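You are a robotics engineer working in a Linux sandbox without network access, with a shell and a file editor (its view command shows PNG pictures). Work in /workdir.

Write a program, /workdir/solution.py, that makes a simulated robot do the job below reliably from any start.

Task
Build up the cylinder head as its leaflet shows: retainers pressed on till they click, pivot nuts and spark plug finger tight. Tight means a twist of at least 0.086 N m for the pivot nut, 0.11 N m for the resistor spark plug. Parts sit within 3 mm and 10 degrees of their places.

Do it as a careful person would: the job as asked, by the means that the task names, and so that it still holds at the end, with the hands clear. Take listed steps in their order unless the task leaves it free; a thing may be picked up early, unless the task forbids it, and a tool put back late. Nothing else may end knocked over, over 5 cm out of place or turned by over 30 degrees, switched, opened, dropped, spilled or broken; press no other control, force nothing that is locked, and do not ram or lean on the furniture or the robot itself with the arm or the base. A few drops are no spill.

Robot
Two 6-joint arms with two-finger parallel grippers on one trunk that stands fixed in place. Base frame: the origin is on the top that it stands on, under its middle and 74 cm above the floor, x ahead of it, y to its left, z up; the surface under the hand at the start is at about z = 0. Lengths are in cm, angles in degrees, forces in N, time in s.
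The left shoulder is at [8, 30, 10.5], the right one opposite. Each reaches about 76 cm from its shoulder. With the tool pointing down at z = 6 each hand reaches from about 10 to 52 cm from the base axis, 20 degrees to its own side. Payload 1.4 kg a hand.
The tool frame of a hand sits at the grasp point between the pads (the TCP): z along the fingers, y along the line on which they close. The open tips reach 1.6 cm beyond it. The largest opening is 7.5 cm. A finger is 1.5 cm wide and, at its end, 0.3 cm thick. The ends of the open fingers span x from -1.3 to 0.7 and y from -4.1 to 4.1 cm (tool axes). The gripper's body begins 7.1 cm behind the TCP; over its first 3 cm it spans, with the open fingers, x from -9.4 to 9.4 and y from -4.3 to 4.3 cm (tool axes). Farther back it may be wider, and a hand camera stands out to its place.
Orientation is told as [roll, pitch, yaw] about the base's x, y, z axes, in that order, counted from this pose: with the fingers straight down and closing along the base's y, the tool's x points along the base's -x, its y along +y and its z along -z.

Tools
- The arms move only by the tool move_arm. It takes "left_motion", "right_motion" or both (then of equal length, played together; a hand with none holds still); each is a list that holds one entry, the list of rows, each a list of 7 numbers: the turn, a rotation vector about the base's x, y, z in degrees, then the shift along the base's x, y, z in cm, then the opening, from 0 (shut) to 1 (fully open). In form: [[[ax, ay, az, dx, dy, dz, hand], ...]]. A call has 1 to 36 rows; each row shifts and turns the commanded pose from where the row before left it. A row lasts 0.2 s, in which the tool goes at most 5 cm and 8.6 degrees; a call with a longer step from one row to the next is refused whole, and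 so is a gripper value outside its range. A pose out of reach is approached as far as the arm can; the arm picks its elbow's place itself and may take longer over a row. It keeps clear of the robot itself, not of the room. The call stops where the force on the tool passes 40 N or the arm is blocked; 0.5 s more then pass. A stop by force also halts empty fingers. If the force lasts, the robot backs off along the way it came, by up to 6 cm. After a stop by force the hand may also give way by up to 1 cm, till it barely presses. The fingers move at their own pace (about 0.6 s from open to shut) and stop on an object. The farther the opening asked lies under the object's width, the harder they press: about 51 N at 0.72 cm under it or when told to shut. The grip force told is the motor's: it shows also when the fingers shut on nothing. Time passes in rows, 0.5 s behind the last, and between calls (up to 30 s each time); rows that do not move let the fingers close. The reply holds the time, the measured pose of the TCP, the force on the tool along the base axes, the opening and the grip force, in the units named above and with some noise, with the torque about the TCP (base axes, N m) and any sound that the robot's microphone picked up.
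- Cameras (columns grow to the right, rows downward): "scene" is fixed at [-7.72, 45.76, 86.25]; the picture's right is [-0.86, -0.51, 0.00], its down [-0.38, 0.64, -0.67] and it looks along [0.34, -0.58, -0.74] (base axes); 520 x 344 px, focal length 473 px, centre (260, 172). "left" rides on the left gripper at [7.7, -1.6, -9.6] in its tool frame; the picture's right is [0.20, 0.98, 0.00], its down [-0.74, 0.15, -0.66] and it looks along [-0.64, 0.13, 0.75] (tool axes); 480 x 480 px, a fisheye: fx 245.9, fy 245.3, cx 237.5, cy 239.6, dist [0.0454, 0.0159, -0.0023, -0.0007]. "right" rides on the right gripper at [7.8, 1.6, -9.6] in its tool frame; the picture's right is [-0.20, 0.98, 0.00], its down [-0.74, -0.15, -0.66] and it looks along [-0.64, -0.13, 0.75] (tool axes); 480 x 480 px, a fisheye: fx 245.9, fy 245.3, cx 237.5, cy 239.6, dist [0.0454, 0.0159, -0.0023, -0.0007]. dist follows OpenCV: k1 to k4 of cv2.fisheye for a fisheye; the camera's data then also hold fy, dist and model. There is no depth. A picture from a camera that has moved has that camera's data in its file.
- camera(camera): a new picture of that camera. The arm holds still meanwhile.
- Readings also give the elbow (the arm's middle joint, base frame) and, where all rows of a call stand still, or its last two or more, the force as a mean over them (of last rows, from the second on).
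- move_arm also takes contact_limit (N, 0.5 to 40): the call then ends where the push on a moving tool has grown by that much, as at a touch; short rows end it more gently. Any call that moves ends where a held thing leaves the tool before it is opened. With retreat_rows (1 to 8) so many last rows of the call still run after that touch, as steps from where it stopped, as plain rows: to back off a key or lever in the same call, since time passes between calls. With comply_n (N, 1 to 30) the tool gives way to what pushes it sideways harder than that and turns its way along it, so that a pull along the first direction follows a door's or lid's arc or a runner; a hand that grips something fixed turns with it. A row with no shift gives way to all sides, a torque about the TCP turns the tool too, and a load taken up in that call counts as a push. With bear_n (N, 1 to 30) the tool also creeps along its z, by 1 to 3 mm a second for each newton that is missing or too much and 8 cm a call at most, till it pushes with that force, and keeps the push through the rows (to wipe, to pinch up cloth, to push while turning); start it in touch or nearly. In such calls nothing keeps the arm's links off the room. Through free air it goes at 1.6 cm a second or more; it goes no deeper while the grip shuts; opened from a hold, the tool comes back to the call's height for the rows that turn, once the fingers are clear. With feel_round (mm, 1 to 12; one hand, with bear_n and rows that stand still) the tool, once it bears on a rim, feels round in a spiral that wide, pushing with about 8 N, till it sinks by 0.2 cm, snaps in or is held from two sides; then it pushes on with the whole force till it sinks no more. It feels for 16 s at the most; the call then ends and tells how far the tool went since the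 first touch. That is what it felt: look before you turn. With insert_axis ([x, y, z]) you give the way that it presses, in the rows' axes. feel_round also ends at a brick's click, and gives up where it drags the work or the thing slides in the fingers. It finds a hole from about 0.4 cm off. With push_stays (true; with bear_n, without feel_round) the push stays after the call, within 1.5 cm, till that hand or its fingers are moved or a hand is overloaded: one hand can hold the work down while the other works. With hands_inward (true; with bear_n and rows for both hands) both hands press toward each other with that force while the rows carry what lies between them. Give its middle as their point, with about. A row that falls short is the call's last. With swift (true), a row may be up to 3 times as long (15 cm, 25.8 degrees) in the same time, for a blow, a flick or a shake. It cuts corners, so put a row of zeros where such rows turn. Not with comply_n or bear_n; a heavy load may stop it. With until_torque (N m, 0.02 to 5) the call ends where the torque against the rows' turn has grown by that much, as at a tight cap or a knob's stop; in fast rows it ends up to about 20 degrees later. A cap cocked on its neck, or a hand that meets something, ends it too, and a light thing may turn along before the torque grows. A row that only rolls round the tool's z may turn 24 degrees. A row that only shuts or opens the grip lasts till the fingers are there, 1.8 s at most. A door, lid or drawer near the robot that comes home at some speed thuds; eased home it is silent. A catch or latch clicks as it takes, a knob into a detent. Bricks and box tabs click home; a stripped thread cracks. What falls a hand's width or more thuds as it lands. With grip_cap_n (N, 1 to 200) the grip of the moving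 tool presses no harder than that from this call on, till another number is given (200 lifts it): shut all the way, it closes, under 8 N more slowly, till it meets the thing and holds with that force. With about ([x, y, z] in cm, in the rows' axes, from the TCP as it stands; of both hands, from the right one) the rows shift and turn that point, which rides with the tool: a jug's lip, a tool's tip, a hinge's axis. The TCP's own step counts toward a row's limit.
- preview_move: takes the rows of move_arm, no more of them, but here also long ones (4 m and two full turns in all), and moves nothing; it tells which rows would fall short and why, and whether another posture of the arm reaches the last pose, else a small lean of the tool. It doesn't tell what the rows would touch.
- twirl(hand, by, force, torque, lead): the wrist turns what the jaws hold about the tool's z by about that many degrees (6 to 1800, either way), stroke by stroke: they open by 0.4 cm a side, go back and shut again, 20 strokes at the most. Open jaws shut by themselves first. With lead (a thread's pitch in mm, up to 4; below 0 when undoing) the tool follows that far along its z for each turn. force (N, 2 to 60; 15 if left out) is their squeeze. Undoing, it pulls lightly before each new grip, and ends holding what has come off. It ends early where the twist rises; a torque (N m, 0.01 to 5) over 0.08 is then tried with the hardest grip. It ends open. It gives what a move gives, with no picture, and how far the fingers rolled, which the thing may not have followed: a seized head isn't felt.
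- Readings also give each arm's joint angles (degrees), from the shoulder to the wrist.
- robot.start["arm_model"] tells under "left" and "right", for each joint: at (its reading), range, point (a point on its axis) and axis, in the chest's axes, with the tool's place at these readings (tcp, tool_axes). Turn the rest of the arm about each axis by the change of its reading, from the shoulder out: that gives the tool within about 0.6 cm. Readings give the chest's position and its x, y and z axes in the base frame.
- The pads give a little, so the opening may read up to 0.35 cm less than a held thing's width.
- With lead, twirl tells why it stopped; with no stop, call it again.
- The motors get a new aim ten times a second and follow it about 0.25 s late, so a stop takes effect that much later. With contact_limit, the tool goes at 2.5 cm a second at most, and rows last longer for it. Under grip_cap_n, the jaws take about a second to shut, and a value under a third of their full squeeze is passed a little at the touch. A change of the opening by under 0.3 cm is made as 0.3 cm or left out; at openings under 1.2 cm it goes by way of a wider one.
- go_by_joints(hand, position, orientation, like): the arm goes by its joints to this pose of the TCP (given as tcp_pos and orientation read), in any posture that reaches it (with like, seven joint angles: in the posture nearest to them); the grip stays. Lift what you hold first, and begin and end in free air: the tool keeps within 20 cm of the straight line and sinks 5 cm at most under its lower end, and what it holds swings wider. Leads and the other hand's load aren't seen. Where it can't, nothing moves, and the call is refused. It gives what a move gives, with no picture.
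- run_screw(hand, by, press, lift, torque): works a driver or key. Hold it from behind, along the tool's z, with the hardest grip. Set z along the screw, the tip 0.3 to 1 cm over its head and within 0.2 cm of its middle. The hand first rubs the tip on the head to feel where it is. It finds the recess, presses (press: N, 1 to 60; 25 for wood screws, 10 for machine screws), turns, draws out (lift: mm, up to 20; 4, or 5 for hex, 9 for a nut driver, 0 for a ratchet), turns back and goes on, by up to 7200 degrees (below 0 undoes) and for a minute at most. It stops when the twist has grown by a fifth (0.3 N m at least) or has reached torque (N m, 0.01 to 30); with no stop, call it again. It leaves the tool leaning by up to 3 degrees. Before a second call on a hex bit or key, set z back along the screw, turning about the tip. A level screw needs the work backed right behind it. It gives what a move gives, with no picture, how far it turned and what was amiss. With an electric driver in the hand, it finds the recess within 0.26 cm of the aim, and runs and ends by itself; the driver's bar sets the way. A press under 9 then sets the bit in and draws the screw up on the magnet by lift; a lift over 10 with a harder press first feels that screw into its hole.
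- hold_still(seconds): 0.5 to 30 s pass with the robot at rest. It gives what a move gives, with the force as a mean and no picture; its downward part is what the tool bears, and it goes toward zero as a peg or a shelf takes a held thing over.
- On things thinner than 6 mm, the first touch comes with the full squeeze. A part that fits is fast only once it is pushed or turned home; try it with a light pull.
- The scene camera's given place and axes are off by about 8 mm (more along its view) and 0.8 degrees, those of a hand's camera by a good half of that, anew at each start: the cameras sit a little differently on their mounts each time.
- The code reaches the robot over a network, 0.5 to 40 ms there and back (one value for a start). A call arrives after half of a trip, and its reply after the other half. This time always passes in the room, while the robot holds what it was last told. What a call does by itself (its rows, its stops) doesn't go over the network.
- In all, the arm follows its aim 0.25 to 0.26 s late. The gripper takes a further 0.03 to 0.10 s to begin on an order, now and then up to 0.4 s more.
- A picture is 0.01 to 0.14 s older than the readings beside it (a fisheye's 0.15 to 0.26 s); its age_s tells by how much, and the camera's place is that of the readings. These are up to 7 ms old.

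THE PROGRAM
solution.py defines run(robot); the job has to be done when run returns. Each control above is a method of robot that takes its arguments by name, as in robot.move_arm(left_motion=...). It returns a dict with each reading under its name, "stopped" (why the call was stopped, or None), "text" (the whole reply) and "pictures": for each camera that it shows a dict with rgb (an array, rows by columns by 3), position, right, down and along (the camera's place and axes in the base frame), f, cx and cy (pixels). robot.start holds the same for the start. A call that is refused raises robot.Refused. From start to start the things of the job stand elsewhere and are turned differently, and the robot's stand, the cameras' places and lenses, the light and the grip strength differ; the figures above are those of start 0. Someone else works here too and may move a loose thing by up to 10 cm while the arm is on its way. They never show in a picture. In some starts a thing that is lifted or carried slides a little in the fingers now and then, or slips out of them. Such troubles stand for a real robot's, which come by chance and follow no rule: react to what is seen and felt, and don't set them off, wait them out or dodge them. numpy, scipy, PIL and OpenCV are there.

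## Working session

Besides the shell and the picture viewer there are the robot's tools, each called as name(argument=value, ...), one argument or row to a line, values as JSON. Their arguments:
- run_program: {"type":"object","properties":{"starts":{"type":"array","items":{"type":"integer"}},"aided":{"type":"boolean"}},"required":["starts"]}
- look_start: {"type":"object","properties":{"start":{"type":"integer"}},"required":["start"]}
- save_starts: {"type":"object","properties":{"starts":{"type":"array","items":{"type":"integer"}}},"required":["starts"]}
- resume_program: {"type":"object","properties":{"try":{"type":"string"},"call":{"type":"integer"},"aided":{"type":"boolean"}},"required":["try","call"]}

Start 0 reads:
time_s: 0.0
left_tcp_pos: [39.76, 29.52, 12.05]
left_orientation: [-0.4, 0.7, 0.2]
left_force: [0.1, -0.1, 0.1]
left_wrist_torque: [0.0, 0.06, 0.01]
left_grip_width: 7.51
left_grasp_force: 0.0
left_joint angles: [0.5, 25.3, 0.0, 74.6, 80.8, 89.6, 0.7]
left_elbow: [19.29, 29.9, 34.4]
right_tcp_pos: [39.42, -29.52, 12.12]
right_orientation: [0.6, 2.4, -0.1]
right_force: [-0.7, -0.8, -0.3]
right_wrist_torque: [0.02, 0.0, 0.02]
right_grip_width: 7.51
right_grasp_force: 0.0
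right_joint angles: [0.5, 26.2, 0.0, 73.6, 82.6, 89.4, 0.6]
right_elbow: [19.69, -29.9, 34.2]
chest position: [-0.0, 0.01, 10.5]
chest axes: [[1.0, 0.0, 0.0], [0.0, 1.0, 0.0], [0.0, 0.0, 1.0]]
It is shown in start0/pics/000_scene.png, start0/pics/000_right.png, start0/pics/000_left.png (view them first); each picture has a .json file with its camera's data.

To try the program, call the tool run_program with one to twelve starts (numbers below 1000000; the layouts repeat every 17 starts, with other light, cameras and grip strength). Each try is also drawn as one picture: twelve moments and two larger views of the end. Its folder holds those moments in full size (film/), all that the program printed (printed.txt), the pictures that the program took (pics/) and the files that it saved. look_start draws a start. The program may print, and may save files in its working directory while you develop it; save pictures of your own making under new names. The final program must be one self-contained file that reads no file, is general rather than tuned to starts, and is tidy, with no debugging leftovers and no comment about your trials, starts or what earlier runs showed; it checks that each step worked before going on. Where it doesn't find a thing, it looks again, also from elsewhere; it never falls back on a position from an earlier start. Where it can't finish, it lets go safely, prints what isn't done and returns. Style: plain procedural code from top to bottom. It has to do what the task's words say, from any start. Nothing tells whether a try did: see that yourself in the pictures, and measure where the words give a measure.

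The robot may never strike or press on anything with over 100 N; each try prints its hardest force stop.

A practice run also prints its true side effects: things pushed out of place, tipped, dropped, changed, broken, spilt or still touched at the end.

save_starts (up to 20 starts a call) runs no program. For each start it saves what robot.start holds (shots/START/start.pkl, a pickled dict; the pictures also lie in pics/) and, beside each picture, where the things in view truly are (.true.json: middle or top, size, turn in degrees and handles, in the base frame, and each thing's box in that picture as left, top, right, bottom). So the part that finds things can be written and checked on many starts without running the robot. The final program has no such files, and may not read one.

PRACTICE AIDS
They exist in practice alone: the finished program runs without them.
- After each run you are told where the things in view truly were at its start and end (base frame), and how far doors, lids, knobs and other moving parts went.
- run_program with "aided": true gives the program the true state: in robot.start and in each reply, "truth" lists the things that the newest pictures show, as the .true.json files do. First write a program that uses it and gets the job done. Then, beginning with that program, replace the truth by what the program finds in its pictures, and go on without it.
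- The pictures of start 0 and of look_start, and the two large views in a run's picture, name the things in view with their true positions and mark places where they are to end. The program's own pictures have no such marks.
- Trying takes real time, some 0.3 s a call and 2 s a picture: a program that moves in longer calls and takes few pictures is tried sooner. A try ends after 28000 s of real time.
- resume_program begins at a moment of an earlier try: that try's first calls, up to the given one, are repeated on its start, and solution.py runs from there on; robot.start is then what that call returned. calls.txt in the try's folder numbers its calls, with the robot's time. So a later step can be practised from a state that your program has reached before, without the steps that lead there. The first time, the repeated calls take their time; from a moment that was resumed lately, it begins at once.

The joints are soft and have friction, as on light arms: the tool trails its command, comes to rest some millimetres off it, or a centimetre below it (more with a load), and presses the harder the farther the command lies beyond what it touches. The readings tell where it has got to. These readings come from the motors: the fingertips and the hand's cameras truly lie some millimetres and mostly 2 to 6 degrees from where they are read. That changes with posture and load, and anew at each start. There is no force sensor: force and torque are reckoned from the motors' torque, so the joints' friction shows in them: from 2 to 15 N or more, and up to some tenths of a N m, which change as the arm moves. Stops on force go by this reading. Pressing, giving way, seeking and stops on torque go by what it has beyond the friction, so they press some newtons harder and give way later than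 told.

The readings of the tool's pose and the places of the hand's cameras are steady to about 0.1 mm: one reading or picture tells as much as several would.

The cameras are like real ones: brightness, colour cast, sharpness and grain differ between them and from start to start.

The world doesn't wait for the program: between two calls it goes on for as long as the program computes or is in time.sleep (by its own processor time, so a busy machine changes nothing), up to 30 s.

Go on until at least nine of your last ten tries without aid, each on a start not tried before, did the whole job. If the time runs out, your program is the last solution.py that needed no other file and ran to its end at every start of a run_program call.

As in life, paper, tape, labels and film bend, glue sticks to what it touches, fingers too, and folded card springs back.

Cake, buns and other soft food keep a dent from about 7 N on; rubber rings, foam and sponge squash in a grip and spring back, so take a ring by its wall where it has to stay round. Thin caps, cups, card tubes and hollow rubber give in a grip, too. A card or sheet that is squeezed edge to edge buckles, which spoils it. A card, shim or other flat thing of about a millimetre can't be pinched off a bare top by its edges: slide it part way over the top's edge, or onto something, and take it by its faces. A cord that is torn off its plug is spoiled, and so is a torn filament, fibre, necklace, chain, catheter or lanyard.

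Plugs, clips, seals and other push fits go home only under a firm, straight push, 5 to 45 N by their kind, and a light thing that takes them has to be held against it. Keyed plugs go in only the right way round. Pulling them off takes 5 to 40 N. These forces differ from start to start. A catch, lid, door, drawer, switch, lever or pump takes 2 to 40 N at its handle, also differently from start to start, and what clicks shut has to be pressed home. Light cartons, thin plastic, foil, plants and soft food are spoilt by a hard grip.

```bash
cd /workdir; ls -laR . | head -50; cat start0/pics/*.json; nproc; python3 --version; pip list 2>/dev/null | head -60
```

```text
.:
total 16
drwxr-xr-x  4 agent agent 4096 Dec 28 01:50 .
drwxr-xr-x 22 root  root  4096 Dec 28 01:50 ..
drwxr-xr-x  2 agent agent 4096 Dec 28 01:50 pics
drwxr-xr-x  3 agent agent 4096 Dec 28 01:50 start0

./pics:
total 8
drwxr-xr-x 2 agent agent 4096 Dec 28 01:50 .
drwxr-xr-x 4 agent agent 4096 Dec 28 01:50 ..

./start0:
total 12
drwxr-xr-x 3 agent agent 4096 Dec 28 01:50 .
drwxr-xr-x 4 agent agent 4096 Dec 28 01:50 ..
drwxr-xr-x 2 agent agent 4096 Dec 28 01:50 pics

./start0/pics:
total 1024
drwxr-xr-x 2 agent agent   4096 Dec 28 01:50 .
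drwxr-xr-x 3 agent agent   4096 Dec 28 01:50 ..
-rw-r--r-- 1 agent agent    271 Jan  1  1970 000_left.json
-rw-r--r-- 1 agent agent 353585 Jan  1  1970 000_left.png
-rw-r--r-- 1 agent agent    274 Jan  1  1970 000_right.json
-rw-r--r-- 1 agent agent 325999 Jan  1  1970 000_right.png
-rw-r--r-- 1 agent agent    195 Jan  1  1970 000_scene.json
-rw-r--r-- 1 agent agent 342936 Jan  1  1970 000_scene.png
{"position": [32.09, 28.0, 21.73], "right": [-0.2059, 0.9786, -0.0035], "down": [0.7472, 0.1596, 0.6451], "along": [0.6319, 0.1302, -0.764], "f": 245.9, "cx": 237.5, "cy": 239.6, "fy": 245.3, "dist": [0.0454, 0.0159, -0.0023, -0.0007], "model": "fisheye", "age_s": 0.193}{"position": [32.13, -27.98, 22.16], "right": [0.2052, 0.9787, 0.0019], "down": [0.7655, -0.1617, 0.6227], "along": [0.6097, -0.1264, -0.7824], "f": 245.9, "cx": 237.5, "cy": 239.6, "fy": 245.3, "dist": [0.0454, 0.0159, -0.0023, -0.0007], "model": "fisheye", "age_s": 0.175}{"position": [-7.72, 45.76, 86.25], "right": [-0.861, -0.5085, 0.0], "down": [-0.3753, 0.6354, -0.6749], "along": [0.3432, -0.5811, -0.7379], "f": 472.6, "cx": 260.0, "cy": 172.0, "age_s": 0.075}2
Python 3.13.15
```

View /workdir/start0/pics/000_scene.png

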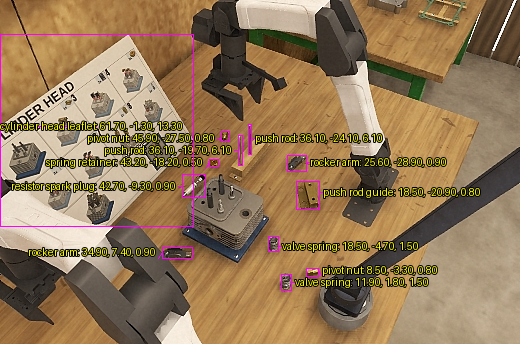

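View /workdir/start0/pics/000_right.png

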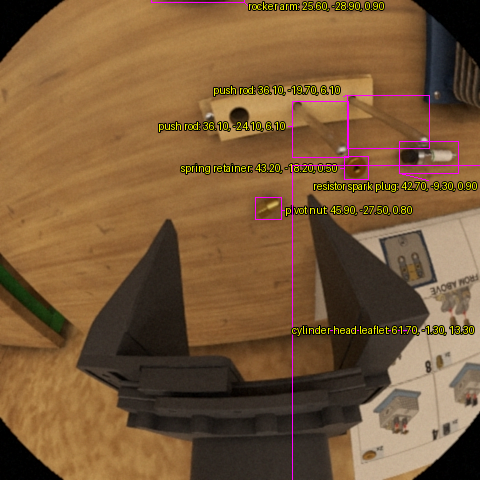

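View /workdir/start0/pics/000_left.png

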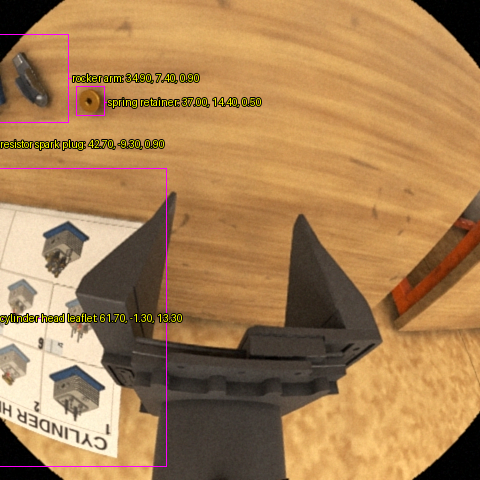

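save_starts(
  starts=[0,1,2,3,4,5,6,7,8,9,10,11,12,13,14,15,16],
)

```text
shots/0: start.pkl, pics/000_scene.true.json, pics/000_right.true.json, pics/000_left.true.json
shots/1: start.pkl, pics/000_scene.true.json, pics/000_right.true.json, pics/000_left.true.json
shots/2: start.pkl, pics/000_scene.true.json, pics/000_right.true.json, pics/000_left.true.json
shots/3: start.pkl, pics/000_scene.true.json, pics/000_right.true.json, pics/000_left.true.json
shots/4: start.pkl, pics/000_scene.true.json, pics/000_right.true.json, pics/000_left.true.json
shots/5: start.pkl, pics/000_scene.true.json, pics/000_right.true.json, pics/000_left.true.json
shots/6: start.pkl, pics/000_scene.true.json, pics/000_right.true.json, pics/000_left.true.json
shots/7: start.pkl, pics/000_scene.true.json, pics/000_right.true.json, pics/000_left.true.json
shots/8: start.pkl, pics/000_scene.true.json, pics/000_right.true.json, pics/000_left.true.json
shots/9: start.pkl, pics/000_scene.true.json, pics/000_right.true.json, pics/000_left.true.json
shots/10: start.pkl, pics/000_scene.true.json, pics/000_right.true.json, pics/000_left.true.json
shots/11: start.pkl, pics/000_scene.true.json, pics/000_right.true.json, pics/000_left.true.json
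shots/12: start.pkl, pics/000_scene.true.json, pics/000_right.true.json, pics/000_left.true.json
shots/13: start.pkl, pics/000_scene.true.json, pics/000_right.true.json, pics/000_left.true.json
shots/14: start.pkl, pics/000_scene.true.json, pics/000_right.true.json, pics/000_left.true.json
shots/15: start.pkl, pics/000_scene.true.json, pics/000_right.true.json, pics/000_left.true.json
shots/16: start.pkl, pics/000_scene.true.json, pics/000_right.true.json, pics/000_left.true.json
```

look_start(
  start=1,
)

```text
time_s: 0.0
left_tcp_pos: [39.68, 29.49, 11.29]
left_orientation: [-0.5, 0.9, 0.1]
left_force: [-0.5, -0.2, 0.4]
left_wrist_torque: [-0.03, 0.01, 0.03]
left_grip_width: 7.5
left_grasp_force: 0.0
left_joint angles: [0.5, 25.2, 0.0, 76.5, 79.1, 89.5, 0.6]
left_elbow: [19.31, 29.9, 34.39]
right_tcp_pos: [39.67, -29.52, 11.9]
right_orientation: [0.6, 1.8, 1.1]
right_force: [-0.2, 0.1, -0.3]
right_wrist_torque: [0.0, -0.04, 0.01]
right_grip_width: 7.5
right_grasp_force: 0.0
right_joint angles: [0.5, 26.3, 0.0, 73.9, 81.7, 89.4, -0.5]
right_elbow: [19.69, -29.9, 34.21]
chest position: [-0.01, -0.01, 10.5]
chest axes: [[1.0, 0.0, 0.0], [0.0, 1.0, 0.0], [0.0, 0.0, 1.0]]
pictures: runs/002_start1/pics/000_scene.png, runs/002_start1/pics/000_right.png, runs/002_start1/pics/000_left.png
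```

```bash
cd /workdir; ls -R shots/0; cat shots/0/pics/000_scene.true.json; echo; cat shots/0/pics/000_right.true.json; echo; python3 -c "
import pickle
d=pickle.load(open('shots/0/start.pkl','rb'))
for k,v in d.items():
    if k=='pictures':
        for c,p in v.items(): print(c,{a:(b if a!='rgb' else b.shape) for a,b in p.items()})
    else: print(k,v)
"; python3 -c "
import numpy, scipy, cv2, PIL; print(numpy.__version__, scipy.__version__, cv2.__version__, PIL.__version__)"; python3 -c "import torch"; python3 -c "import sklearn"; python3 -c "import matplotlib"; python3 -c "import numba"; which gcc cc g++; free -g; df -h .
```

```text
shots/0:
pics
start.pkl

shots/0/pics:
000_left.json
000_left.png
000_left.true.json
000_right.json
000_right.png
000_right.true.json
000_scene.json
000_scene.png
000_scene.true.json
{"time_s": 0.0, "things": [{"name": "push rod guide", "centre": [18.5, -20.9, 0.8], "size": [6.6, 4.0, 1.6], "yaw": 128.0, "tilt": 0, "foot_top_z": [0.0, 1.7], "box": [296, 181, 319, 209]}, {"name": "valve spring", "centre": [11.9, 1.8, 1.5], "size": [2.1, 2.1, 3.0], "yaw": 93.0, "tilt": 0, "foot_top_z": [0.0, 3.0], "box": [281, 274, 291, 290]}, {"name": "push rod", "centre": [36.1, -19.7, 6.1], "size": [0.6, 0.6, 11.5], "yaw": -90.0, "tilt": 2, "foot_top_z": [0.4, 11.9], "box": [238, 135, 242, 165]}, {"name": "rocker arm", "centre": [34.9, 7.4, 0.9], "size": [1.9, 6.2, 1.7], "yaw": -61.0, "tilt": 0, "foot_top_z": [0.0, 1.7], "box": [162, 247, 192, 258]}, {"name": "valve spring", "centre": [18.5, -4.7, 1.5], "size": [2.1, 2.1, 3.0], "yaw": -126.0, "tilt": 0, "foot_top_z": [0.0, 3.0], "box": [268, 236, 278, 251]}, {"name": "push rod", "centre": [36.1, -24.1, 6.1], "size": [0.6, 0.6, 11.5], "yaw": -90.0, "tilt": 2, "foot_top_z": [0.4, 11.9], "box": [248, 124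, 251, 154]}, {"name": "rocker arm", "centre": [25.6, -28.9, 0.9], "size": [1.9, 6.2, 1.7], "yaw": -12.0, "tilt": 0, "foot_top_z": [0.0, 1.7], "box": [287, 155, 306, 171]}, {"name": "spring retainer", "centre": [43.2, -18.2, 0.5], "size": [2.2, 2.2, 0.9], "yaw": 29.0, "tilt": 0, "foot_top_z": [0.0, 0.9], "box": [209, 159, 218, 166]}, {"name": "pivot nut", "centre": [8.5, -3.3, 0.8], "size": [1.7, 1.5, 2.3], "yaw": 129.0, "tilt": 90, "foot_top_z": [0.0, 1.5], "box": [306, 268, 318, 276]}, {"name": "spring retainer", "centre": [37.0, 14.4, 0.5], "size": [2.2, 2.2, 0.9], "yaw": -1.0, "tilt": 0, "foot_top_z": [0.0, 0.9]}, {"name": "pivot nut", "centre": [45.9, -27.5, 0.8], "size": [1.7, 1.5, 2.3], "yaw": 19.0, "tilt": 90, "foot_top_z": [0.0, 1.5], "box": [221, 131, 229, 141]}, {"name": "resistor spark plug", "centre": [42.7, -9.3, 0.9], "size": [2.2, 2.0, 7.3], "yaw": -6.0, "tilt": 91, "foot_top_z": [-0.6, 2.4], "box": [182, 174, 205, 197]}, {"name": "cylinder head leaflet", "centre": [61.7, -1.3, 13.3], "size": [42.0, 19.3, 26.5], "yaw": -89.0, "tilt": 0, "foot_top_z": [0.0, 26.5], "box": [0, 34, 193, 226]}]}
{"time_s": 0.0, "things": [{"name": "push rod guide", "centre": [18.5, -20.9, 0.8], "size": [6.6, 4.0, 1.6], "yaw": 128.0, "tilt": 0, "foot_top_z": [0.0, 1.7]}, {"name": "valve spring", "centre": [11.9, 1.8, 1.5], "size": [2.1, 2.1, 3.0], "yaw": 93.0, "tilt": 0, "foot_top_z": [0.0, 3.0]}, {"name": "push rod", "centre": [36.1, -19.7, 6.1], "size": [0.6, 0.6, 11.5], "yaw": -90.0, "tilt": 2, "foot_top_z": [0.4, 11.9], "box": [347, 95, 429, 148]}, {"name": "rocker arm", "centre": [34.9, 7.4, 0.9], "size": [1.9, 6.2, 1.7], "yaw": -61.0, "tilt": 0, "foot_top_z": [0.0, 1.7]}, {"name": "valve spring", "centre": [18.5, -4.7, 1.5], "size": [2.1, 2.1, 3.0], "yaw": -126.0, "tilt":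 0, "foot_top_z": [0.0, 3.0]}, {"name": "push rod", "centre": [36.1, -24.1, 6.1], "size": [0.6, 0.6, 11.5], "yaw": -90.0, "tilt": 2, "foot_top_z": [0.4, 11.9], "box": [292, 101, 348, 157]}, {"name": "rocker arm", "centre": [25.6, -28.9, 0.9], "size": [1.9, 6.2, 1.7], "yaw": -12.0, "tilt": 0, "foot_top_z": [0.0, 1.7], "box": [151, -35, 244, 2]}, {"name": "spring retainer", "centre": [43.2, -18.2, 0.5], "size": [2.2, 2.2, 0.9], "yaw": 29.0, "tilt": 0, "foot_top_z": [0.0, 0.9], "box": [344, 156, 368, 179]}, {"name": "pivot nut", "centre": [8.5, -3.3, 0.8], "size": [1.7, 1.5, 2.3], "yaw": 129.0, "tilt": 90, "foot_top_z": [0.0, 1.5]}, {"name": "spring retainer", "centre": [37.0, 14.4, 0.5], "size": [2.2, 2.2, 0.9], "yaw": -1.0, "tilt": 0, "foot_top_z": [0.0, 0.9]}, {"name": "pivot nut", "centre": [45.9, -27.5, 0.8], "size": [1.7, 1.5, 2.3], "yaw": 19.0, "tilt": 90, "foot_top_z": [0.0, 1.5], "box": [255, 197, 281, 219]}, {"name": "resistor spark plug", "centre": [42.7, -9.3, 0.9], "size": [2.2, 2.0, 7.3], "yaw": -6.0, "tilt": 91, "foot_top_z": [-0.6, 2.4], "box": [399, 141, 458, 173]}, {"name": "cylinder head leaflet", "centre": [61.7, -1.3, 13.3], "size": [42.0, 19.3, 26.5], "yaw": -89.0, "tilt": 0, "foot_top_z": [0.0, 26.5], "box": [292, 165, 536, 497]}]}
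stopped None
text time_s: 0.0
left_tcp_pos: [39.76, 29.52, 12.05]
left_orientation: [-0.4, 0.7, 0.2]
left_force: [0.1, -0.1, 0.1]
left_wrist_torque: [0.0, 0.06, 0.01]
left_grip_width: 7.51
left_grasp_force: 0.0
left_joint angles: [0.5, 25.3, 0.0, 74.6, 80.8, 89.6, 0.7]
left_elbow: [19.29, 29.9, 34.4]
right_tcp_pos: [39.42, -29.52, 12.12]
right_orientation: [0.6, 2.4, -0.1]
right_force: [-0.7, -0.8, -0.3]
right_wrist_torque: [0.02, 0.0, 0.02]
right_grip_width: 7.51
right_grasp_force: 0.0
right_joint angles: [0.5, 26.2, 0.0, 73.6, 82.6, 89.4, 0.6]
right_elbow: [19.69, -29.9, 34.2]
chest position: [-0.0, 0.01, 10.5]
chest axes: [[1.0, 0.0, 0.0], [0.0, 1.0, 0.0], [0.0, 0.0, 1.0]]
time_s 0.0
left_tcp_pos [39.76, 29.52, 12.05]
left_orientation [-0.4, 0.7, 0.2]
left_force [0.1, -0.1, 0.1]
left_wrist_torque [0.0, 0.06, 0.01]
left_grip_width 7.51
left_grasp_force 0.0
left_joint angles [0.5, 25.3, 0.0, 74.6, 80.8, 89.6, 0.7]
left_elbow [19.29, 29.9, 34.4]
right_tcp_pos [39.42, -29.52, 12.12]
right_orientation [0.6, 2.4, -0.1]
right_force [-0.7, -0.8, -0.3]
right_wrist_torque [0.02, 0.0, 0.02]
right_grip_width 7.51
right_grasp_force 0.0
right_joint angles [0.5, 26.2, 0.0, 73.6, 82.6, 89.4, 0.6]
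right_elbow [19.69, -29.9, 34.2]
chest position [-0.0, 0.01, 10.5]
chest axes [[1.0, 0.0, 0.0], [0.0, 1.0, 0.0], [0.0, 0.0, 1.0]]
scene {'position': array([-7.72, 45.76, 86.25]), 'right': array([-0.861 , -0.5085,  0.    ]), 'down': array([-0.3753,  0.6354, -0.6749]), 'along': array([ 0.3432, -0.5811, -0.7379]), 'f': 472.6, 'cx': 260.0, 'cy': 172.0, 'age_s': 0.075, 'rgb': (344, 520, 3)}
right {'position': array([ 32.13, -27.98,  22.16]), 'right': array([0.2052, 0.9787, 0.0019]), 'down': array([ 0.7655, -0.1617,  0.6227]), 'along': array([ 0.6097, -0.1264, -0.7824]), 'f': 245.9, 'cx': 237.5, 'cy': 239.6, 'fy': 245.3, 'dist': array([ 0.0454,  0.0159, -0.0023, -0.0007]), 'model': 'fisheye', 'age_s': 0.175, 'rgb': (480, 480, 3)}
left {'position': array([32.09, 28.  , 21.73]), 'right': array([-0.2059,  0.9786, -0.0035]), 'down': array([0.7472, 0.1596, 0.6451]), 'along': array([ 0.6319,  0.1302, -0.764 ]), 'f': 245.9, 'cx': 237.5, 'cy': 239.6, 'fy': 245.3, 'dist': array([ 0.0454,  0.0159, -0.0023, -0.0007]), 'model': 'fisheye', 'age_s': 0.193, 'rgb': (480, 480, 3)}
arm_model {'left': {'at': [0.52, 25.33, 0.0, 74.63, 80.76, 89.57, 0.7], 'range': [[-148.0, 173.0], [-88.0, 118.0], [0.0, 0.0], [2.0, 175.0], [-88.0, 88.0], [2.0, 178.0], [-118.0, 118.0]], 'point': [[6.0, 30.0, -4.09], [8.0, 29.98, 0.0], [8.0, 29.98, 0.0], [19.29, 29.88, 23.87], [44.46, 29.65, 25.54], [48.32, 29.62, 18.09], [44.32, 29.63, 14.61]], 'axis': [[0.0, 0.0, -1.0], [0.009, 1.0, 0.0], [0.0, 0.0, 0.0], [0.009, 1.0, 0.0], [0.009, 1.0, 0.0], [0.9999, -0.009, -0.0125], [0.0126, 0.0073, 0.9999]], 'slides': [False, False, False, False, False, False, False], 'tcp': [39.76, 29.52, 1.57], 'tool_axes': [[-0.9999, -0.0033, 0.0126], [-0.0033, 1.0, -0.0073], [-0.0126, -0.0073, -0.9999]]}, 'right': {'at': [0.46, 26.2, 0.0,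 73.57, 82.6, 89.4, 0.58], 'range': [[-148.0, 173.0], [-88.0, 118.0], [0.0, 0.0], [2.0, 175.0], [-88.0, 88.0], [2.0, 178.0], [-118.0, 118.0]], 'point': [[6.0, -30.0, -4.09], [8.0, -29.98, 0.0], [8.0, -29.98, 0.0], [19.66, -29.89, 23.69], [44.82, -29.68, 25.45], [48.46, -29.66, 17.89], [44.37, -29.65, 14.53]], 'axis': [[0.0, 0.0, 1.0], [-0.0081, 1.0, 0.0], [0.0, 0.0, 0.0], [-0.0081, 1.0, 0.0], [-0.0081, 1.0, 0.0], [-0.9991, -0.0081, 0.0412], [-0.0413, 0.0101, -0.9991]], 'slides': [False, False, False, False, False, False, False], 'tcp': [39.43, -29.51, 1.62], 'tool_axes': [[-0.9991, 0.0021, 0.0413], [0.0025, 0.9999, 0.01], [-0.0413, 0.0101, -0.9991]]}}
2.3.5 1.16.1 4.12.0 12.3.0
               total        used        free      shared  buff/cache   available
Mem:               3           0           3           0           0           3
Swap:              0           0           0
Filesystem      Size  Used Avail Use% Mounted on
/dev/vda        252G  1.4G   80G   2% /Traceback (most recent call last):
  File "<string>", line 1, in <module>
    import torch
ModuleNotFoundError: No module named 'torch'
Traceback (most recent call last):
  File "<string>", line 1, in <module>
    import sklearn
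ModuleNotFoundError: No module named 'sklearn'
Traceback (most recent call last):
  File "<string>", line 1, in <module>
    import matplotlib
ModuleNotFoundError: No module named 'matplotlib'
Traceback (most recent call last):
  File "<string>", line 1, in <module>
    import numba
ModuleNotFoundError: No module named 'numba'
which: no gcc in (/usr/local/sbin:/usr/local/bin:/usr/sbin:/usr/bin:/sbin:/bin)
which: no cc in (/usr/local/sbin:/usr/local/bin:/usr/sbin:/usr/bin:/sbin:/bin)
which: no g++ in (/usr/local/sbin:/usr/local/bin:/usr/sbin:/usr/bin:/sbin:/bin)
```

View /workdir/runs/002_start1/pics/000_scene.png

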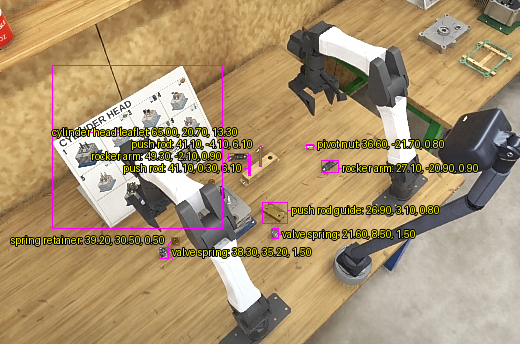

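```bash
cd /workdir; mkdir -p v; cat > mont.py <<'E'
import sys, numpy as np
from PIL import Image, ImageDraw
def mont(files, out, cols=3, scale=1.0, labels=None):
    ims=[Image.open(f).convert('RGB') if isinstance(f,str) else Image.fromarray(f) for f in files]
    ims=[i.resize((int(i.width*scale),int(i.height*scale)),Image.LANCZOS) for i in ims]
    w=max(i.width for i in ims);h=max(i.height for i in ims)
    rows=(len(ims)+cols-1)//cols
    M=Image.new('RGB',(w*cols,h*rows))
    for k,i in enumerate(ims):
        M.paste(i,((k%cols)*w,(k//cols)*h))
        l=labels[k] if labels else (files[k][-34:] if isinstance(files[k],str) else str(k))
        ImageDraw.Draw(M).text(((k%cols)*w+3,(k//cols)*h+3),l,fill=(255,255,0))
    M.save(out)
if __name__=='__main__':
    mont(sys.argv[4:],sys.argv[1],int(sys.argv[2]),float(sys.argv[3]))
E
python3 mont.py v/a.png 3 1 shots/{0,1,2,3,4,5,6,7,8}/pics/000_scene.png; python3 mont.py v/b.png 3 1 shots/{9,10,11,12,13,14,15,16}/pics/000_scene.png
python3 - <<'E'
import json,pickle
for s in range(17):
    d=pickle.load(open(f'shots/{s}/start.pkl','rb'))
    print('---',s,d['scene']['position'] if 'scene' in d else d['pictures']['scene']['position'], d['left_tcp_pos'],d['right_tcp_pos'])
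    T={}
    for c in ['scene','left','right']:
        for t in json.load(open(f'shots/{s}/pics/000_{c}.true.json'))['things']:
            T[(t['name'],tuple(t['centre']))]=t
    for k in sorted(T): 
        t=T[k]; print('  ',t['name'],t['centre'],t['size'],t['yaw'],t['tilt'],{a:b for a,b in t.items() if a not in ('name','centre','size','yaw','tilt','box','foot_top_z')} or '')
E
```

```text
--- 0 [-7.72 45.76 86.25] [39.76, 29.52, 12.05] [39.42, -29.52, 12.12]
   cylinder head leaflet [61.7, -1.3, 13.3] [42.0, 19.3, 26.5] -89.0 0 
   pivot nut [8.5, -3.3, 0.8] [1.7, 1.5, 2.3] 129.0 90 
   pivot nut [45.9, -27.5, 0.8] [1.7, 1.5, 2.3] 19.0 90 
   push rod [36.1, -24.1, 6.1] [0.6, 0.6, 11.5] -90.0 2 
   push rod [36.1, -19.7, 6.1] [0.6, 0.6, 11.5] -90.0 2 
   push rod guide [18.5, -20.9, 0.8] [6.6, 4.0, 1.6] 128.0 0 
   resistor spark plug [42.7, -9.3, 0.9] [2.2, 2.0, 7.3] -6.0 91 
   rocker arm [25.6, -28.9, 0.9] [1.9, 6.2, 1.7] -12.0 0 
   rocker arm [34.9, 7.4, 0.9] [1.9, 6.2, 1.7] -61.0 0 
   spring retainer [37.0, 14.4, 0.5] [2.2, 2.2, 0.9] -1.0 0 
   spring retainer [43.2, -18.2, 0.5] [2.2, 2.2, 0.9] 29.0 0 
   valve spring [11.9, 1.8, 1.5] [2.1, 2.1, 3.0] 93.0 0 
   valve spring [18.5, -4.7, 1.5] [2.1, 2.1, 3.0] -126.0 0 
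--- 1 [-22.12  53.97 122.52] [39.68, 29.49, 11.29] [39.67, -29.52, 11.9]
   cylinder head leaflet [65.0, 20.7, 13.3] [42.0, 19.3, 26.5] -90.0 0 
   pivot nut [36.6, -21.7, 0.8] [1.7, 1.5, 2.3] -42.0 90 
   pivot nut [46.9, -9.3, 0.8] [1.7, 1.5, 2.3] 4.0 90 
   push rod [41.1, -4.1, 6.1] [0.6, 0.6, 11.5] -90.0 2 
   push rod [41.1, 0.3, 6.1] [0.6, 0.6, 11.5] -90.0 2 
   push rod guide [26.9, 3.1, 0.8] [6.6, 4.0, 1.6] 12.0 0 
   resistor spark plug [48.8, 18.3, 0.9] [2.2, 2.0, 7.3] -171.0 92 
   rocker arm [27.1, -20.9, 0.9] [1.9, 6.2, 1.7] -8.0 0 
   rocker arm [49.3, -2.1, 0.9] [1.9, 6.2, 1.7] 144.0 0 
   spring retainer [39.2, 30.5, 0.5] [2.2, 2.2, 0.9] -66.0 0 
   spring retainer [47.7, 10.2, 0.5] [2.2, 2.2, 0.9] -22.0 0 
   valve spring [21.6, 8.5, 1.5] [2.1, 2.1, 3.0] 169.0 0 
   valve spring [38.3, 35.2, 1.5] [2.1, 2.1, 3.0] 62.0 0 
--- 2 [ -3.13 -14.14  99.66] [39.73, 29.54, 11.17] [39.83, -29.52, 11.86]
   cylinder head leaflet [65.4, 13.9, 13.3] [42.0, 19.3, 26.5] -82.0 0 
   pivot nut [36.6, -4.4, 0.8] [1.7, 1.5, 2.3] 9.0 90 
   pivot nut [49.6, -4.2, 0.8] [1.7, 1.5, 2.3] 124.0 90 
   push rod [41.1, -14.1, 6.1] [0.6, 0.6, 11.5] -90.0 2 
   push rod [41.1, -9.7, 6.1] [0.6, 0.6, 11.5] -90.0 2 
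   push rod guide [19.4, 1.0, 0.8] [6.6, 4.0, 1.6] -97.0 0 
   resistor spark plug [24.2, -3.5, 0.9] [2.2, 2.0, 7.3] 33.0 92 
   rocker arm [22.3, 16.6, 0.9] [1.9, 6.2, 1.7] -42.0 0 
   rocker arm [54.4, -15.9, 0.9] [1.9, 6.2, 1.7] -11.0 0 
   spring retainer [34.7, 20.8, 0.5] [2.2, 2.2, 0.9] -170.0 0 
   spring retainer [41.1, 18.3, 0.5] [2.2, 2.2, 0.9] 123.0 0 
   valve spring [41.3, 31.9, 1.5] [2.1, 2.1, 3.0] -130.0 0 
   valve spring [47.4, 3.1, 1.5] [2.1, 2.1, 3.0] -11.0 0 
--- 3 [-30.41  54.45  69.67] [39.22, 29.49, 11.44] [39.52, -29.53, 12.04]
   cylinder head leaflet [54.2, -12.2, 13.3] [42.0, 19.3, 26.5] -97.0 0 
   pivot nut [16.0, -27.2, 0.8] [1.7, 1.5, 2.3] 143.0 90 
   pivot nut [26.0, -36.3, 0.8] [1.7, 1.5, 2.3] -28.0 90 
   push rod [31.1, -29.1, 6.1] [0.6, 0.6, 11.5] -90.0 2 
   push rod [31.1, -24.7, 6.1] [0.6, 0.6, 11.5] -90.0 2 
   push rod guide [4.9, -10.8, 0.8] [6.6, 4.0, 1.6] -6.0 0 
   resistor spark plug [36.1, -25.3, 0.9] [2.2, 2.0, 7.3] -7.0 92 
   rocker arm [12.4, -17.7, 0.9] [1.9, 6.2, 1.7] -19.0 0 
   rocker arm [18.5, 12.5, 0.9] [1.9, 6.2, 1.7] -148.0 0 
   spring retainer [15.0, -1.7, 0.5] [2.2, 2.2, 0.9] -69.0 0 
   spring retainer [37.9, -4.3, 0.5] [2.2, 2.2, 0.9] -82.0 0 
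   valve spring [10.8, -1.4, 1.5] [2.1, 2.1, 3.0] 171.0 0 
   valve spring [37.0, -9.1, 1.5] [2.1, 2.1, 3.0] 74.0 0 
--- 4 [  6.12  19.11 101.34] [39.61, 29.57, 11.36] [39.73, -29.57, 11.96]
   cylinder head leaflet [64.4, -3.2, 13.3] [42.0, 19.3, 26.5] -98.0 0 
   pivot nut [36.6, -33.5, 0.8] [1.7, 1.5, 2.3] -53.0 90 
   pivot nut [46.6, -30.5, 0.8] [1.7, 1.5, 2.3] 166.0 90 
   push rod [41.1, -24.1, 6.1] [0.6, 0.6, 11.5] -90.0 2 
   push rod [41.1, -19.7, 6.1] [0.6, 0.6, 11.5] -90.0 2 
   push rod guide [48.0, 3.0, 0.8] [6.6, 4.0, 1.6] 86.0 0 
   resistor spark plug [20.4, -1.6, 0.9] [2.2, 2.0, 7.3] -104.0 92 
   rocker arm [26.3, 9.9, 0.9] [1.9, 6.2, 1.7] -66.0 0 
   rocker arm [46.5, -9.3, 0.9] [1.9, 6.2, 1.7] 110.0 0 
   spring retainer [20.2, -16.2, 0.5] [2.2, 2.2, 0.9] -61.0 0 
   spring retainer [40.4, 14.7, 0.5] [2.2, 2.2, 0.9] 40.0 0 
   valve spring [32.6, 25.9, 1.5] [2.1, 2.1, 3.0] 100.0 0 
   valve spring [38.9, 6.6, 1.5] [2.1, 2.1, 3.0] 72.0 0 
--- 5 [-30.84  43.8   69.42] [39.3, 29.53, 11.41] [39.68, -29.57, 11.97]
   cylinder head leaflet [60.4, -11.3, 13.3] [42.0, 19.3, 26.5] -88.0 0 
   pivot nut [20.0, -15.5, 0.8] [1.7, 1.5, 2.3] -48.0 90 
   pivot nut [30.8, -25.6, 0.8] [1.7, 1.5, 2.3] -64.0 90 
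   push rod [41.1, -24.1, 6.1] [0.6, 0.6, 11.5] -90.0 2 
   push rod [41.1, -19.7, 6.1] [0.6, 0.6, 11.5] -90.0 2 
   push rod guide [24.6, 13.5, 0.8] [6.6, 4.0, 1.6] 97.0 0 
   resistor spark plug [26.6, -15.9, 0.9] [2.2, 2.0, 7.3] -28.0 92 
   rocker arm [17.5, -7.3, 0.9] [1.9, 6.2, 1.7] -49.0 0 
   rocker arm [32.2, -32.3, 0.9] [1.9, 6.2, 1.7] 48.0 0 
   spring retainer [34.0, 7.5, 0.5] [2.2, 2.2, 0.9] -36.0 0 
   spring retainer [43.6, 8.5, 0.5] [2.2, 2.2, 0.9] 4.0 0 
   valve spring [37.2, 20.4, 1.5] [2.1, 2.1, 3.0] -139.0 0 
   valve spring [39.0, 12.8, 1.5] [2.1, 2.1, 3.0] -55.0 0 
--- 6 [-7.06 39.91 82.06] [39.83, 29.56, 11.27] [39.73, -29.49, 11.89]
   cylinder head leaflet [65.2, 4.4, 13.3] [42.0, 19.3, 26.5] -85.0 0 
   pivot nut [25.3, -36.3, 0.8] [1.7, 1.5, 2.3] 99.0 90 
   pivot nut [33.2, -12.9, 0.8] [1.7, 1.5, 2.3] -126.0 90 
   push rod [41.1, -14.1, 6.1] [0.6, 0.6, 11.5] -90.0 2 
   push rod [41.1, -9.7, 6.1] [0.6, 0.6, 11.5] -90.0 2 
   push rod guide [42.0, 20.2, 0.8] [6.6, 4.0, 1.6] -83.0 0 
   resistor spark plug [31.6, -21.2, 0.9] [2.2, 2.0, 7.3] -116.0 92 
   rocker arm [24.7, -1.6, 0.9] [1.9, 6.2, 1.7] -145.0 0 
   rocker arm [26.6, -24.7, 0.9] [1.9, 6.2, 1.7] -93.0 0 
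   spring retainer [23.7, 8.0, 0.5] [2.2, 2.2, 0.9] 114.0 0 
   spring retainer [46.9, 4.8, 0.5] [2.2, 2.2, 0.9] 124.0 0 
   valve spring [14.2, 9.7, 1.5] [2.1, 2.1, 3.0] -136.0 0 
   valve spring [36.4, 22.0, 1.5] [2.1, 2.1, 3.0] -64.0 0 
--- 7 [-34.97 -47.49 117.22] [39.73, 29.49, 11.67] [39.34, -29.52, 12.36]
   cylinder head leaflet [65.2, 14.1, 13.3] [42.0, 19.3, 26.5] -100.0 0 
   pivot nut [22.4, -10.6, 0.8] [1.7, 1.5, 2.3] 147.0 90 
   pivot nut [25.4, 1.4, 0.8] [1.7, 1.5, 2.3] 164.0 90 
   push rod [41.1, -4.1, 6.1] [0.6, 0.6, 11.5] -90.0 2 
   push rod [41.1, 0.3, 6.1] [0.6, 0.6, 11.5] -90.0 2 
   push rod guide [47.7, 14.3, 0.8] [6.6, 4.0, 1.6] -99.0 0 
   resistor spark plug [46.3, 1.1, 0.9] [2.2, 2.0, 7.3] -116.0 92 
   rocker arm [13.1, -18.8, 0.9] [1.9, 6.2, 1.7] 112.0 0 
   rocker arm [16.2, 2.5, 0.9] [1.9, 6.2, 1.7] 36.0 0 
   spring retainer [23.4, 8.9, 0.5] [2.2, 2.2, 0.9] -45.0 0 
   spring retainer [42.2, 27.8, 0.5] [2.2, 2.2, 0.9] -21.0 0 
   valve spring [19.7, 15.6, 1.5] [2.1, 2.1, 3.0] -162.0 0 
   valve spring [38.3, 41.2, 1.5] [2.1, 2.1, 3.0] -158.0 0 
--- 8 [-9.46 37.1  88.43] [39.34, 29.61, 11.43] [39.78, -29.51, 12.01]
   cylinder head leaflet [64.4, -8.2, 13.3] [42.0, 19.3, 26.5] -85.0 0 
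   pivot nut [20.0, -15.6, 0.8] [1.7, 1.5, 2.3] -122.0 90 
   pivot nut [33.7, -15.5, 0.8] [1.7, 1.5, 2.3] 24.0 90 
   push rod [41.1, -24.1, 6.1] [0.6, 0.6, 11.5] -90.0 2 
   push rod [41.1, -19.7, 6.1] [0.6, 0.6, 11.5] -90.0 2 
   push rod guide [41.2, 9.5, 0.8] [6.6, 4.0, 1.6] 171.0 0 
   resistor spark plug [37.0, 7.4, 0.9] [2.2, 2.0, 7.3] -98.0 91 
   rocker arm [23.3, 6.8, 0.9] [1.9, 6.2, 1.7] -97.0 0 
   rocker arm [47.3, -4.0, 0.9] [1.9, 6.2, 1.7] -53.0 0 
   spring retainer [29.7, 12.7, 0.5] [2.2, 2.2, 0.9] -24.0 0 
   spring retainer [37.1, 19.2, 0.5] [2.2, 2.2, 0.9] 98.0 0 
   valve spring [45.0, -12.8, 1.5] [2.1, 2.1, 3.0] 14.0 0 
   valve spring [46.8, 18.7, 1.5] [2.1, 2.1, 3.0] -127.0 0 
--- 9 [-14.62  79.84 103.03] [39.74, 29.48, 11.07] [39.85, -29.51, 11.94]
   cylinder head leaflet [63.8, -9.0, 13.3] [42.0, 19.3, 26.5] -94.0 0 
   pivot nut [19.5, -32.7, 0.8] [1.7, 1.5, 2.3] -36.0 90 
   pivot nut [28.0, -18.4, 0.8] [1.7, 1.5, 2.3] 124.0 90 
   push rod [41.1, -24.1, 6.1] [0.6, 0.6, 11.5] -90.0 2 
   push rod [41.1, -19.7, 6.1] [0.6, 0.6, 11.5] -90.0 2 
   push rod guide [10.5, -3.5, 0.8] [6.6, 4.0, 1.6] -152.0 0 
   resistor spark plug [18.9, -5.5, 0.9] [2.2, 2.0, 7.3] 4.0 92 
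   rocker arm [21.1, -14.5, 0.9] [1.9, 6.2, 1.7] -145.0 0 
   rocker arm [28.4, -28.2, 0.9] [1.9, 6.2, 1.7] -73.0 0 
   spring retainer [34.2, 19.8, 0.5] [2.2, 2.2, 0.9] 100.0 0 
   spring retainer [40.7, 9.6, 0.5] [2.2, 2.2, 0.9] 180.0 0 
   valve spring [44.8, 21.8, 1.5] [2.1, 2.1, 3.0] 49.0 0 
   valve spring [45.0, -13.5, 1.5] [2.1, 2.1, 3.0] -8.0 0 
--- 10 [  9.93  -0.34 106.01] [39.8, 29.53, 11.3] [39.68, -29.52, 11.92]
   cylinder head leaflet [65.7, 9.8, 13.3] [42.0, 19.3, 26.5] -94.0 0 
   pivot nut [22.6, 14.1, 0.8] [1.7, 1.5, 2.3] -83.0 90 
   pivot nut [26.5, -23.5, 0.8] [1.7, 1.5, 2.3] -4.0 90 
   push rod [41.1, -14.1, 6.1] [0.6, 0.6, 11.5] -90.0 2 
   push rod [41.1, -9.7, 6.1] [0.6, 0.6, 11.5] -90.0 2 
   push rod guide [36.4, 24.3, 0.8] [6.6, 4.0, 1.6] -159.0 0 
   resistor spark plug [26.0, -0.9, 0.9] [2.2, 2.0, 7.3] -139.0 91 
   rocker arm [17.1, -22.0, 0.9] [1.9, 6.2, 1.7] -8.0 0 
   rocker arm [47.6, 12.8, 0.9] [1.9, 6.2, 1.7] -177.0 0 
   spring retainer [23.9, 36.3, 0.5] [2.2, 2.2, 0.9] -45.0 0 
   spring retainer [33.0, 15.6, 0.5] [2.2, 2.2, 0.9] -106.0 0 
   valve spring [23.7, 5.9, 1.5] [2.1, 2.1, 3.0] 129.0 0 
   valve spring [44.8, 30.0, 1.5] [2.1, 2.1, 3.0] 101.0 0 
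--- 11 [  0.64  10.87 103.37] [39.73, 29.47, 11.13] [39.7, -29.52, 11.9]
   cylinder head leaflet [56.9, 14.0, 13.3] [42.0, 19.3, 26.5] -88.0 0 
   pivot nut [28.2, -8.6, 0.8] [1.7, 1.5, 2.3] 21.0 90 
   pivot nut [32.3, -15.7, 0.8] [1.7, 1.5, 2.3] -168.0 90 
   push rod [36.1, -19.1, 6.1] [0.6, 0.6, 11.5] -90.0 2 
   push rod [36.1, -14.7, 6.1] [0.6, 0.6, 11.5] -90.0 2 
   push rod guide [17.4, -5.2, 0.8] [6.6, 4.0, 1.6] 149.0 0 
   resistor spark plug [40.5, 7.9, 0.9] [2.2, 2.0, 7.3] 37.0 92 
   rocker arm [21.5, 10.1, 0.9] [1.9, 6.2, 1.7] -77.0 0 
   rocker arm [53.0, -17.0, 0.9] [1.9, 6.2, 1.7] 6.0 0 
   spring retainer [5.1, 12.9, 0.5] [2.2, 2.2, 0.9] 121.0 0 
   spring retainer [38.3, 16.9, 0.5] [2.2, 2.2, 0.9] 128.0 0 
   valve spring [16.3, 3.6, 1.5] [2.1, 2.1, 3.0] 146.0 0 
   valve spring [19.8, 15.7, 1.5] [2.1, 2.1, 3.0] -3.0 0 
--- 12 [-31.78  34.47  75.44] [39.62, 29.58, 11.55] [22.9, -50.54, 12.09]
   cylinder head leaflet [59.6, -25.5, 13.3] [42.0, 19.3, 26.5] -81.0 0 
   pivot nut [28.6, -42.4, 0.8] [1.7, 1.5, 2.3] 114.0 90 
   pivot nut [29.1, -49.6, 0.8] [1.7, 1.5, 2.3] 100.0 90 
   push rod [41.1, -34.2, 6.1] [0.6, 0.6, 11.5] -90.0 3 
   push rod [41.1, -29.7, 6.1] [0.6, 0.6, 11.5] -90.0 2 
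   push rod guide [19.3, 2.0, 0.8] [6.6, 4.0, 1.6] -176.0 0 
   resistor spark plug [20.2, -39.4, 0.9] [2.2, 2.0, 7.3] 68.0 92 
   rocker arm [33.1, -25.9, 0.9] [1.9, 6.2, 1.7] -126.0 0 
   rocker arm [33.6, -0.9, 0.9] [1.9, 6.2, 1.7] -82.0 0 
   spring retainer [23.3, -9.5, 0.5] [2.2, 2.2, 0.9] 94.0 0 
   spring retainer [34.4, 8.4, 0.5] [2.2, 2.2, 0.9] -4.0 0 
   valve spring [19.0, -9.4, 1.5] [2.1, 2.1, 3.0] 117.0 0 
   valve spring [46.6, 7.3, 1.5] [2.1, 2.1, 3.0] 154.0 0 
--- 13 [-46.23  93.98  80.18] [39.82, 29.53, 10.49] [39.76, -29.55, 11.95]
   cylinder head leaflet [51.1, -3.1, 13.3] [42.0, 19.3, 26.5] -91.0 0 
   pivot nut [11.6, 16.4, 0.8] [1.7, 1.5, 2.3] 71.0 90 
   pivot nut [35.8, -12.6, 0.8] [1.7, 1.5, 2.3] -161.0 90 
   push rod [31.1, -14.1, 6.1] [0.6, 0.6, 11.5] -90.0 2 
   push rod [31.1, -9.7, 6.1] [0.6, 0.6, 11.5] -90.0 2 
   push rod guide [41.5, 24.4, 0.8] [6.6, 4.0, 1.6] -68.0 0 
   resistor spark plug [16.9, -15.6, 0.9] [2.2, 2.0, 7.3] 175.0 92 
   rocker arm [14.6, -19.8, 0.9] [1.9, 6.2, 1.7] 25.0 0 
   rocker arm [22.2, -22.4, 0.9] [1.9, 6.2, 1.7] 26.0 0 
   spring retainer [-0.6, 21.2, 0.5] [2.2, 2.2, 0.9] 15.0 0 
   spring retainer [30.4, 22.3, 0.5] [2.2, 2.2, 0.9] -118.0 0 
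   valve spring [24.7, 21.4, 1.5] [2.1, 2.1, 3.0] 19.0 0 
   valve spring [37.4, 4.0, 1.5] [2.1, 2.1, 3.0] 132.0 0 
--- 14 [-24.57 -88.67  95.77] [39.55, 29.49, 11.34] [39.77, -29.5, 11.99]
   cylinder head leaflet [61.1, 7.6, 13.3] [42.0, 19.3, 26.5] -87.0 0 
   pivot nut [19.4, -26.5, 0.8] [1.7, 1.5, 2.3] -5.0 90 
   pivot nut [25.5, -41.6, 0.8] [1.7, 1.5, 2.3] 57.0 90 
   push rod [41.1, -24.1, 6.1] [0.6, 0.6, 11.5] -90.0 2 
   push rod [41.1, -19.7, 6.1] [0.6, 0.6, 11.5] -90.0 2 
   push rod guide [46.0, 21.4, 0.8] [6.6, 4.0, 1.6] 88.0 0 
   resistor spark plug [31.6, -24.7, 0.9] [2.2, 2.0, 7.3] -103.0 92 
   rocker arm [36.9, 11.0, 0.9] [1.9, 6.2, 1.7] -173.0 0 
   spring retainer [26.9, 16.0, 0.5] [2.2, 2.2, 0.9] 60.0 0 
   spring retainer [47.3, -9.9, 0.5] [2.2, 2.2, 0.9] 56.0 0 
   valve spring [26.8, 8.3, 1.5] [2.1, 2.1, 3.0] 77.0 0 
   valve spring [43.7, 7.7, 1.5] [2.1, 2.1, 3.0] -20.0 0 
--- 15 [  6.99 -44.98  83.24] [39.26, 29.52, 11.34] [39.72, -29.55, 11.9]
   cylinder head leaflet [65.6, 8.8, 13.3] [42.0, 19.3, 26.5] -80.0 0 
   pivot nut [14.6, -8.4, 0.8] [1.7, 1.5, 2.3] -49.0 90 
   pivot nut [18.7, 13.3, 0.8] [1.7, 1.5, 2.3] -123.0 90 
   push rod [41.1, -4.1, 6.1] [0.6, 0.6, 11.5] -90.0 2 
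   push rod [41.1, 0.3, 6.1] [0.6, 0.6, 11.5] -90.0 2 
   push rod guide [47.4, 2.8, 0.8] [6.6, 4.0, 1.6] -114.0 0 
   resistor spark plug [24.5, 10.8, 0.9] [2.2, 2.0, 7.3] -155.0 92 
   rocker arm [35.1, 1.0, 0.9] [1.9, 6.2, 1.7] 63.0 0 
   rocker arm [38.3, -19.7, 0.9] [1.9, 6.2, 1.7] -63.0 0 
   spring retainer [39.6, 33.3, 0.5] [2.2, 2.2, 0.9] 95.0 0 
   spring retainer [41.7, 26.0, 0.5] [2.2, 2.2, 0.9] -94.0 0 
   valve spring [26.0, 37.6, 1.5] [2.1, 2.1, 3.0] 114.0 0 
   valve spring [29.6, 27.0, 1.5] [2.1, 2.1, 3.0] 107.0 0 
--- 16 [-11.57 -25.62 132.85] [39.53, 29.53, 10.7] [39.87, -29.57, 12.09]
   cylinder head leaflet [66.0, -4.2, 13.3] [42.0, 19.3, 26.5] -98.0 0 
   pivot nut [20.5, -25.6, 0.8] [1.7, 1.5, 2.3] 84.0 90 
   pivot nut [46.1, -6.8, 0.8] [1.7, 1.5, 2.3] 151.0 90 
   push rod [41.1, -19.1, 6.1] [0.6, 0.6, 11.5] -90.0 2 
   push rod [41.1, -14.7, 6.1] [0.6, 0.6, 11.5] -90.0 2 
   push rod guide [44.1, 26.2, 0.8] [6.6, 4.0, 1.6] -78.0 0 
   resistor spark plug [32.5, -24.6, 0.9] [2.2, 2.0, 7.3] -161.0 92 
   rocker arm [30.9, -40.3, 0.9] [1.9, 6.2, 1.7] -129.0 0 
   rocker arm [32.7, -19.8, 0.9] [1.9, 6.2, 1.7] -93.0 0 
   spring retainer [45.3, 12.4, 0.5] [2.2, 2.2, 0.9] 100.0 0 
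   spring retainer [49.8, 2.4, 0.5] [2.2, 2.2, 0.9] 77.0 0 
   valve spring [23.8, 16.6, 1.5] [2.1, 2.1, 3.0] 40.0 0 
   valve spring [37.4, 10.0, 1.5] [2.1, 2.1, 3.0] 28.0 0 
```

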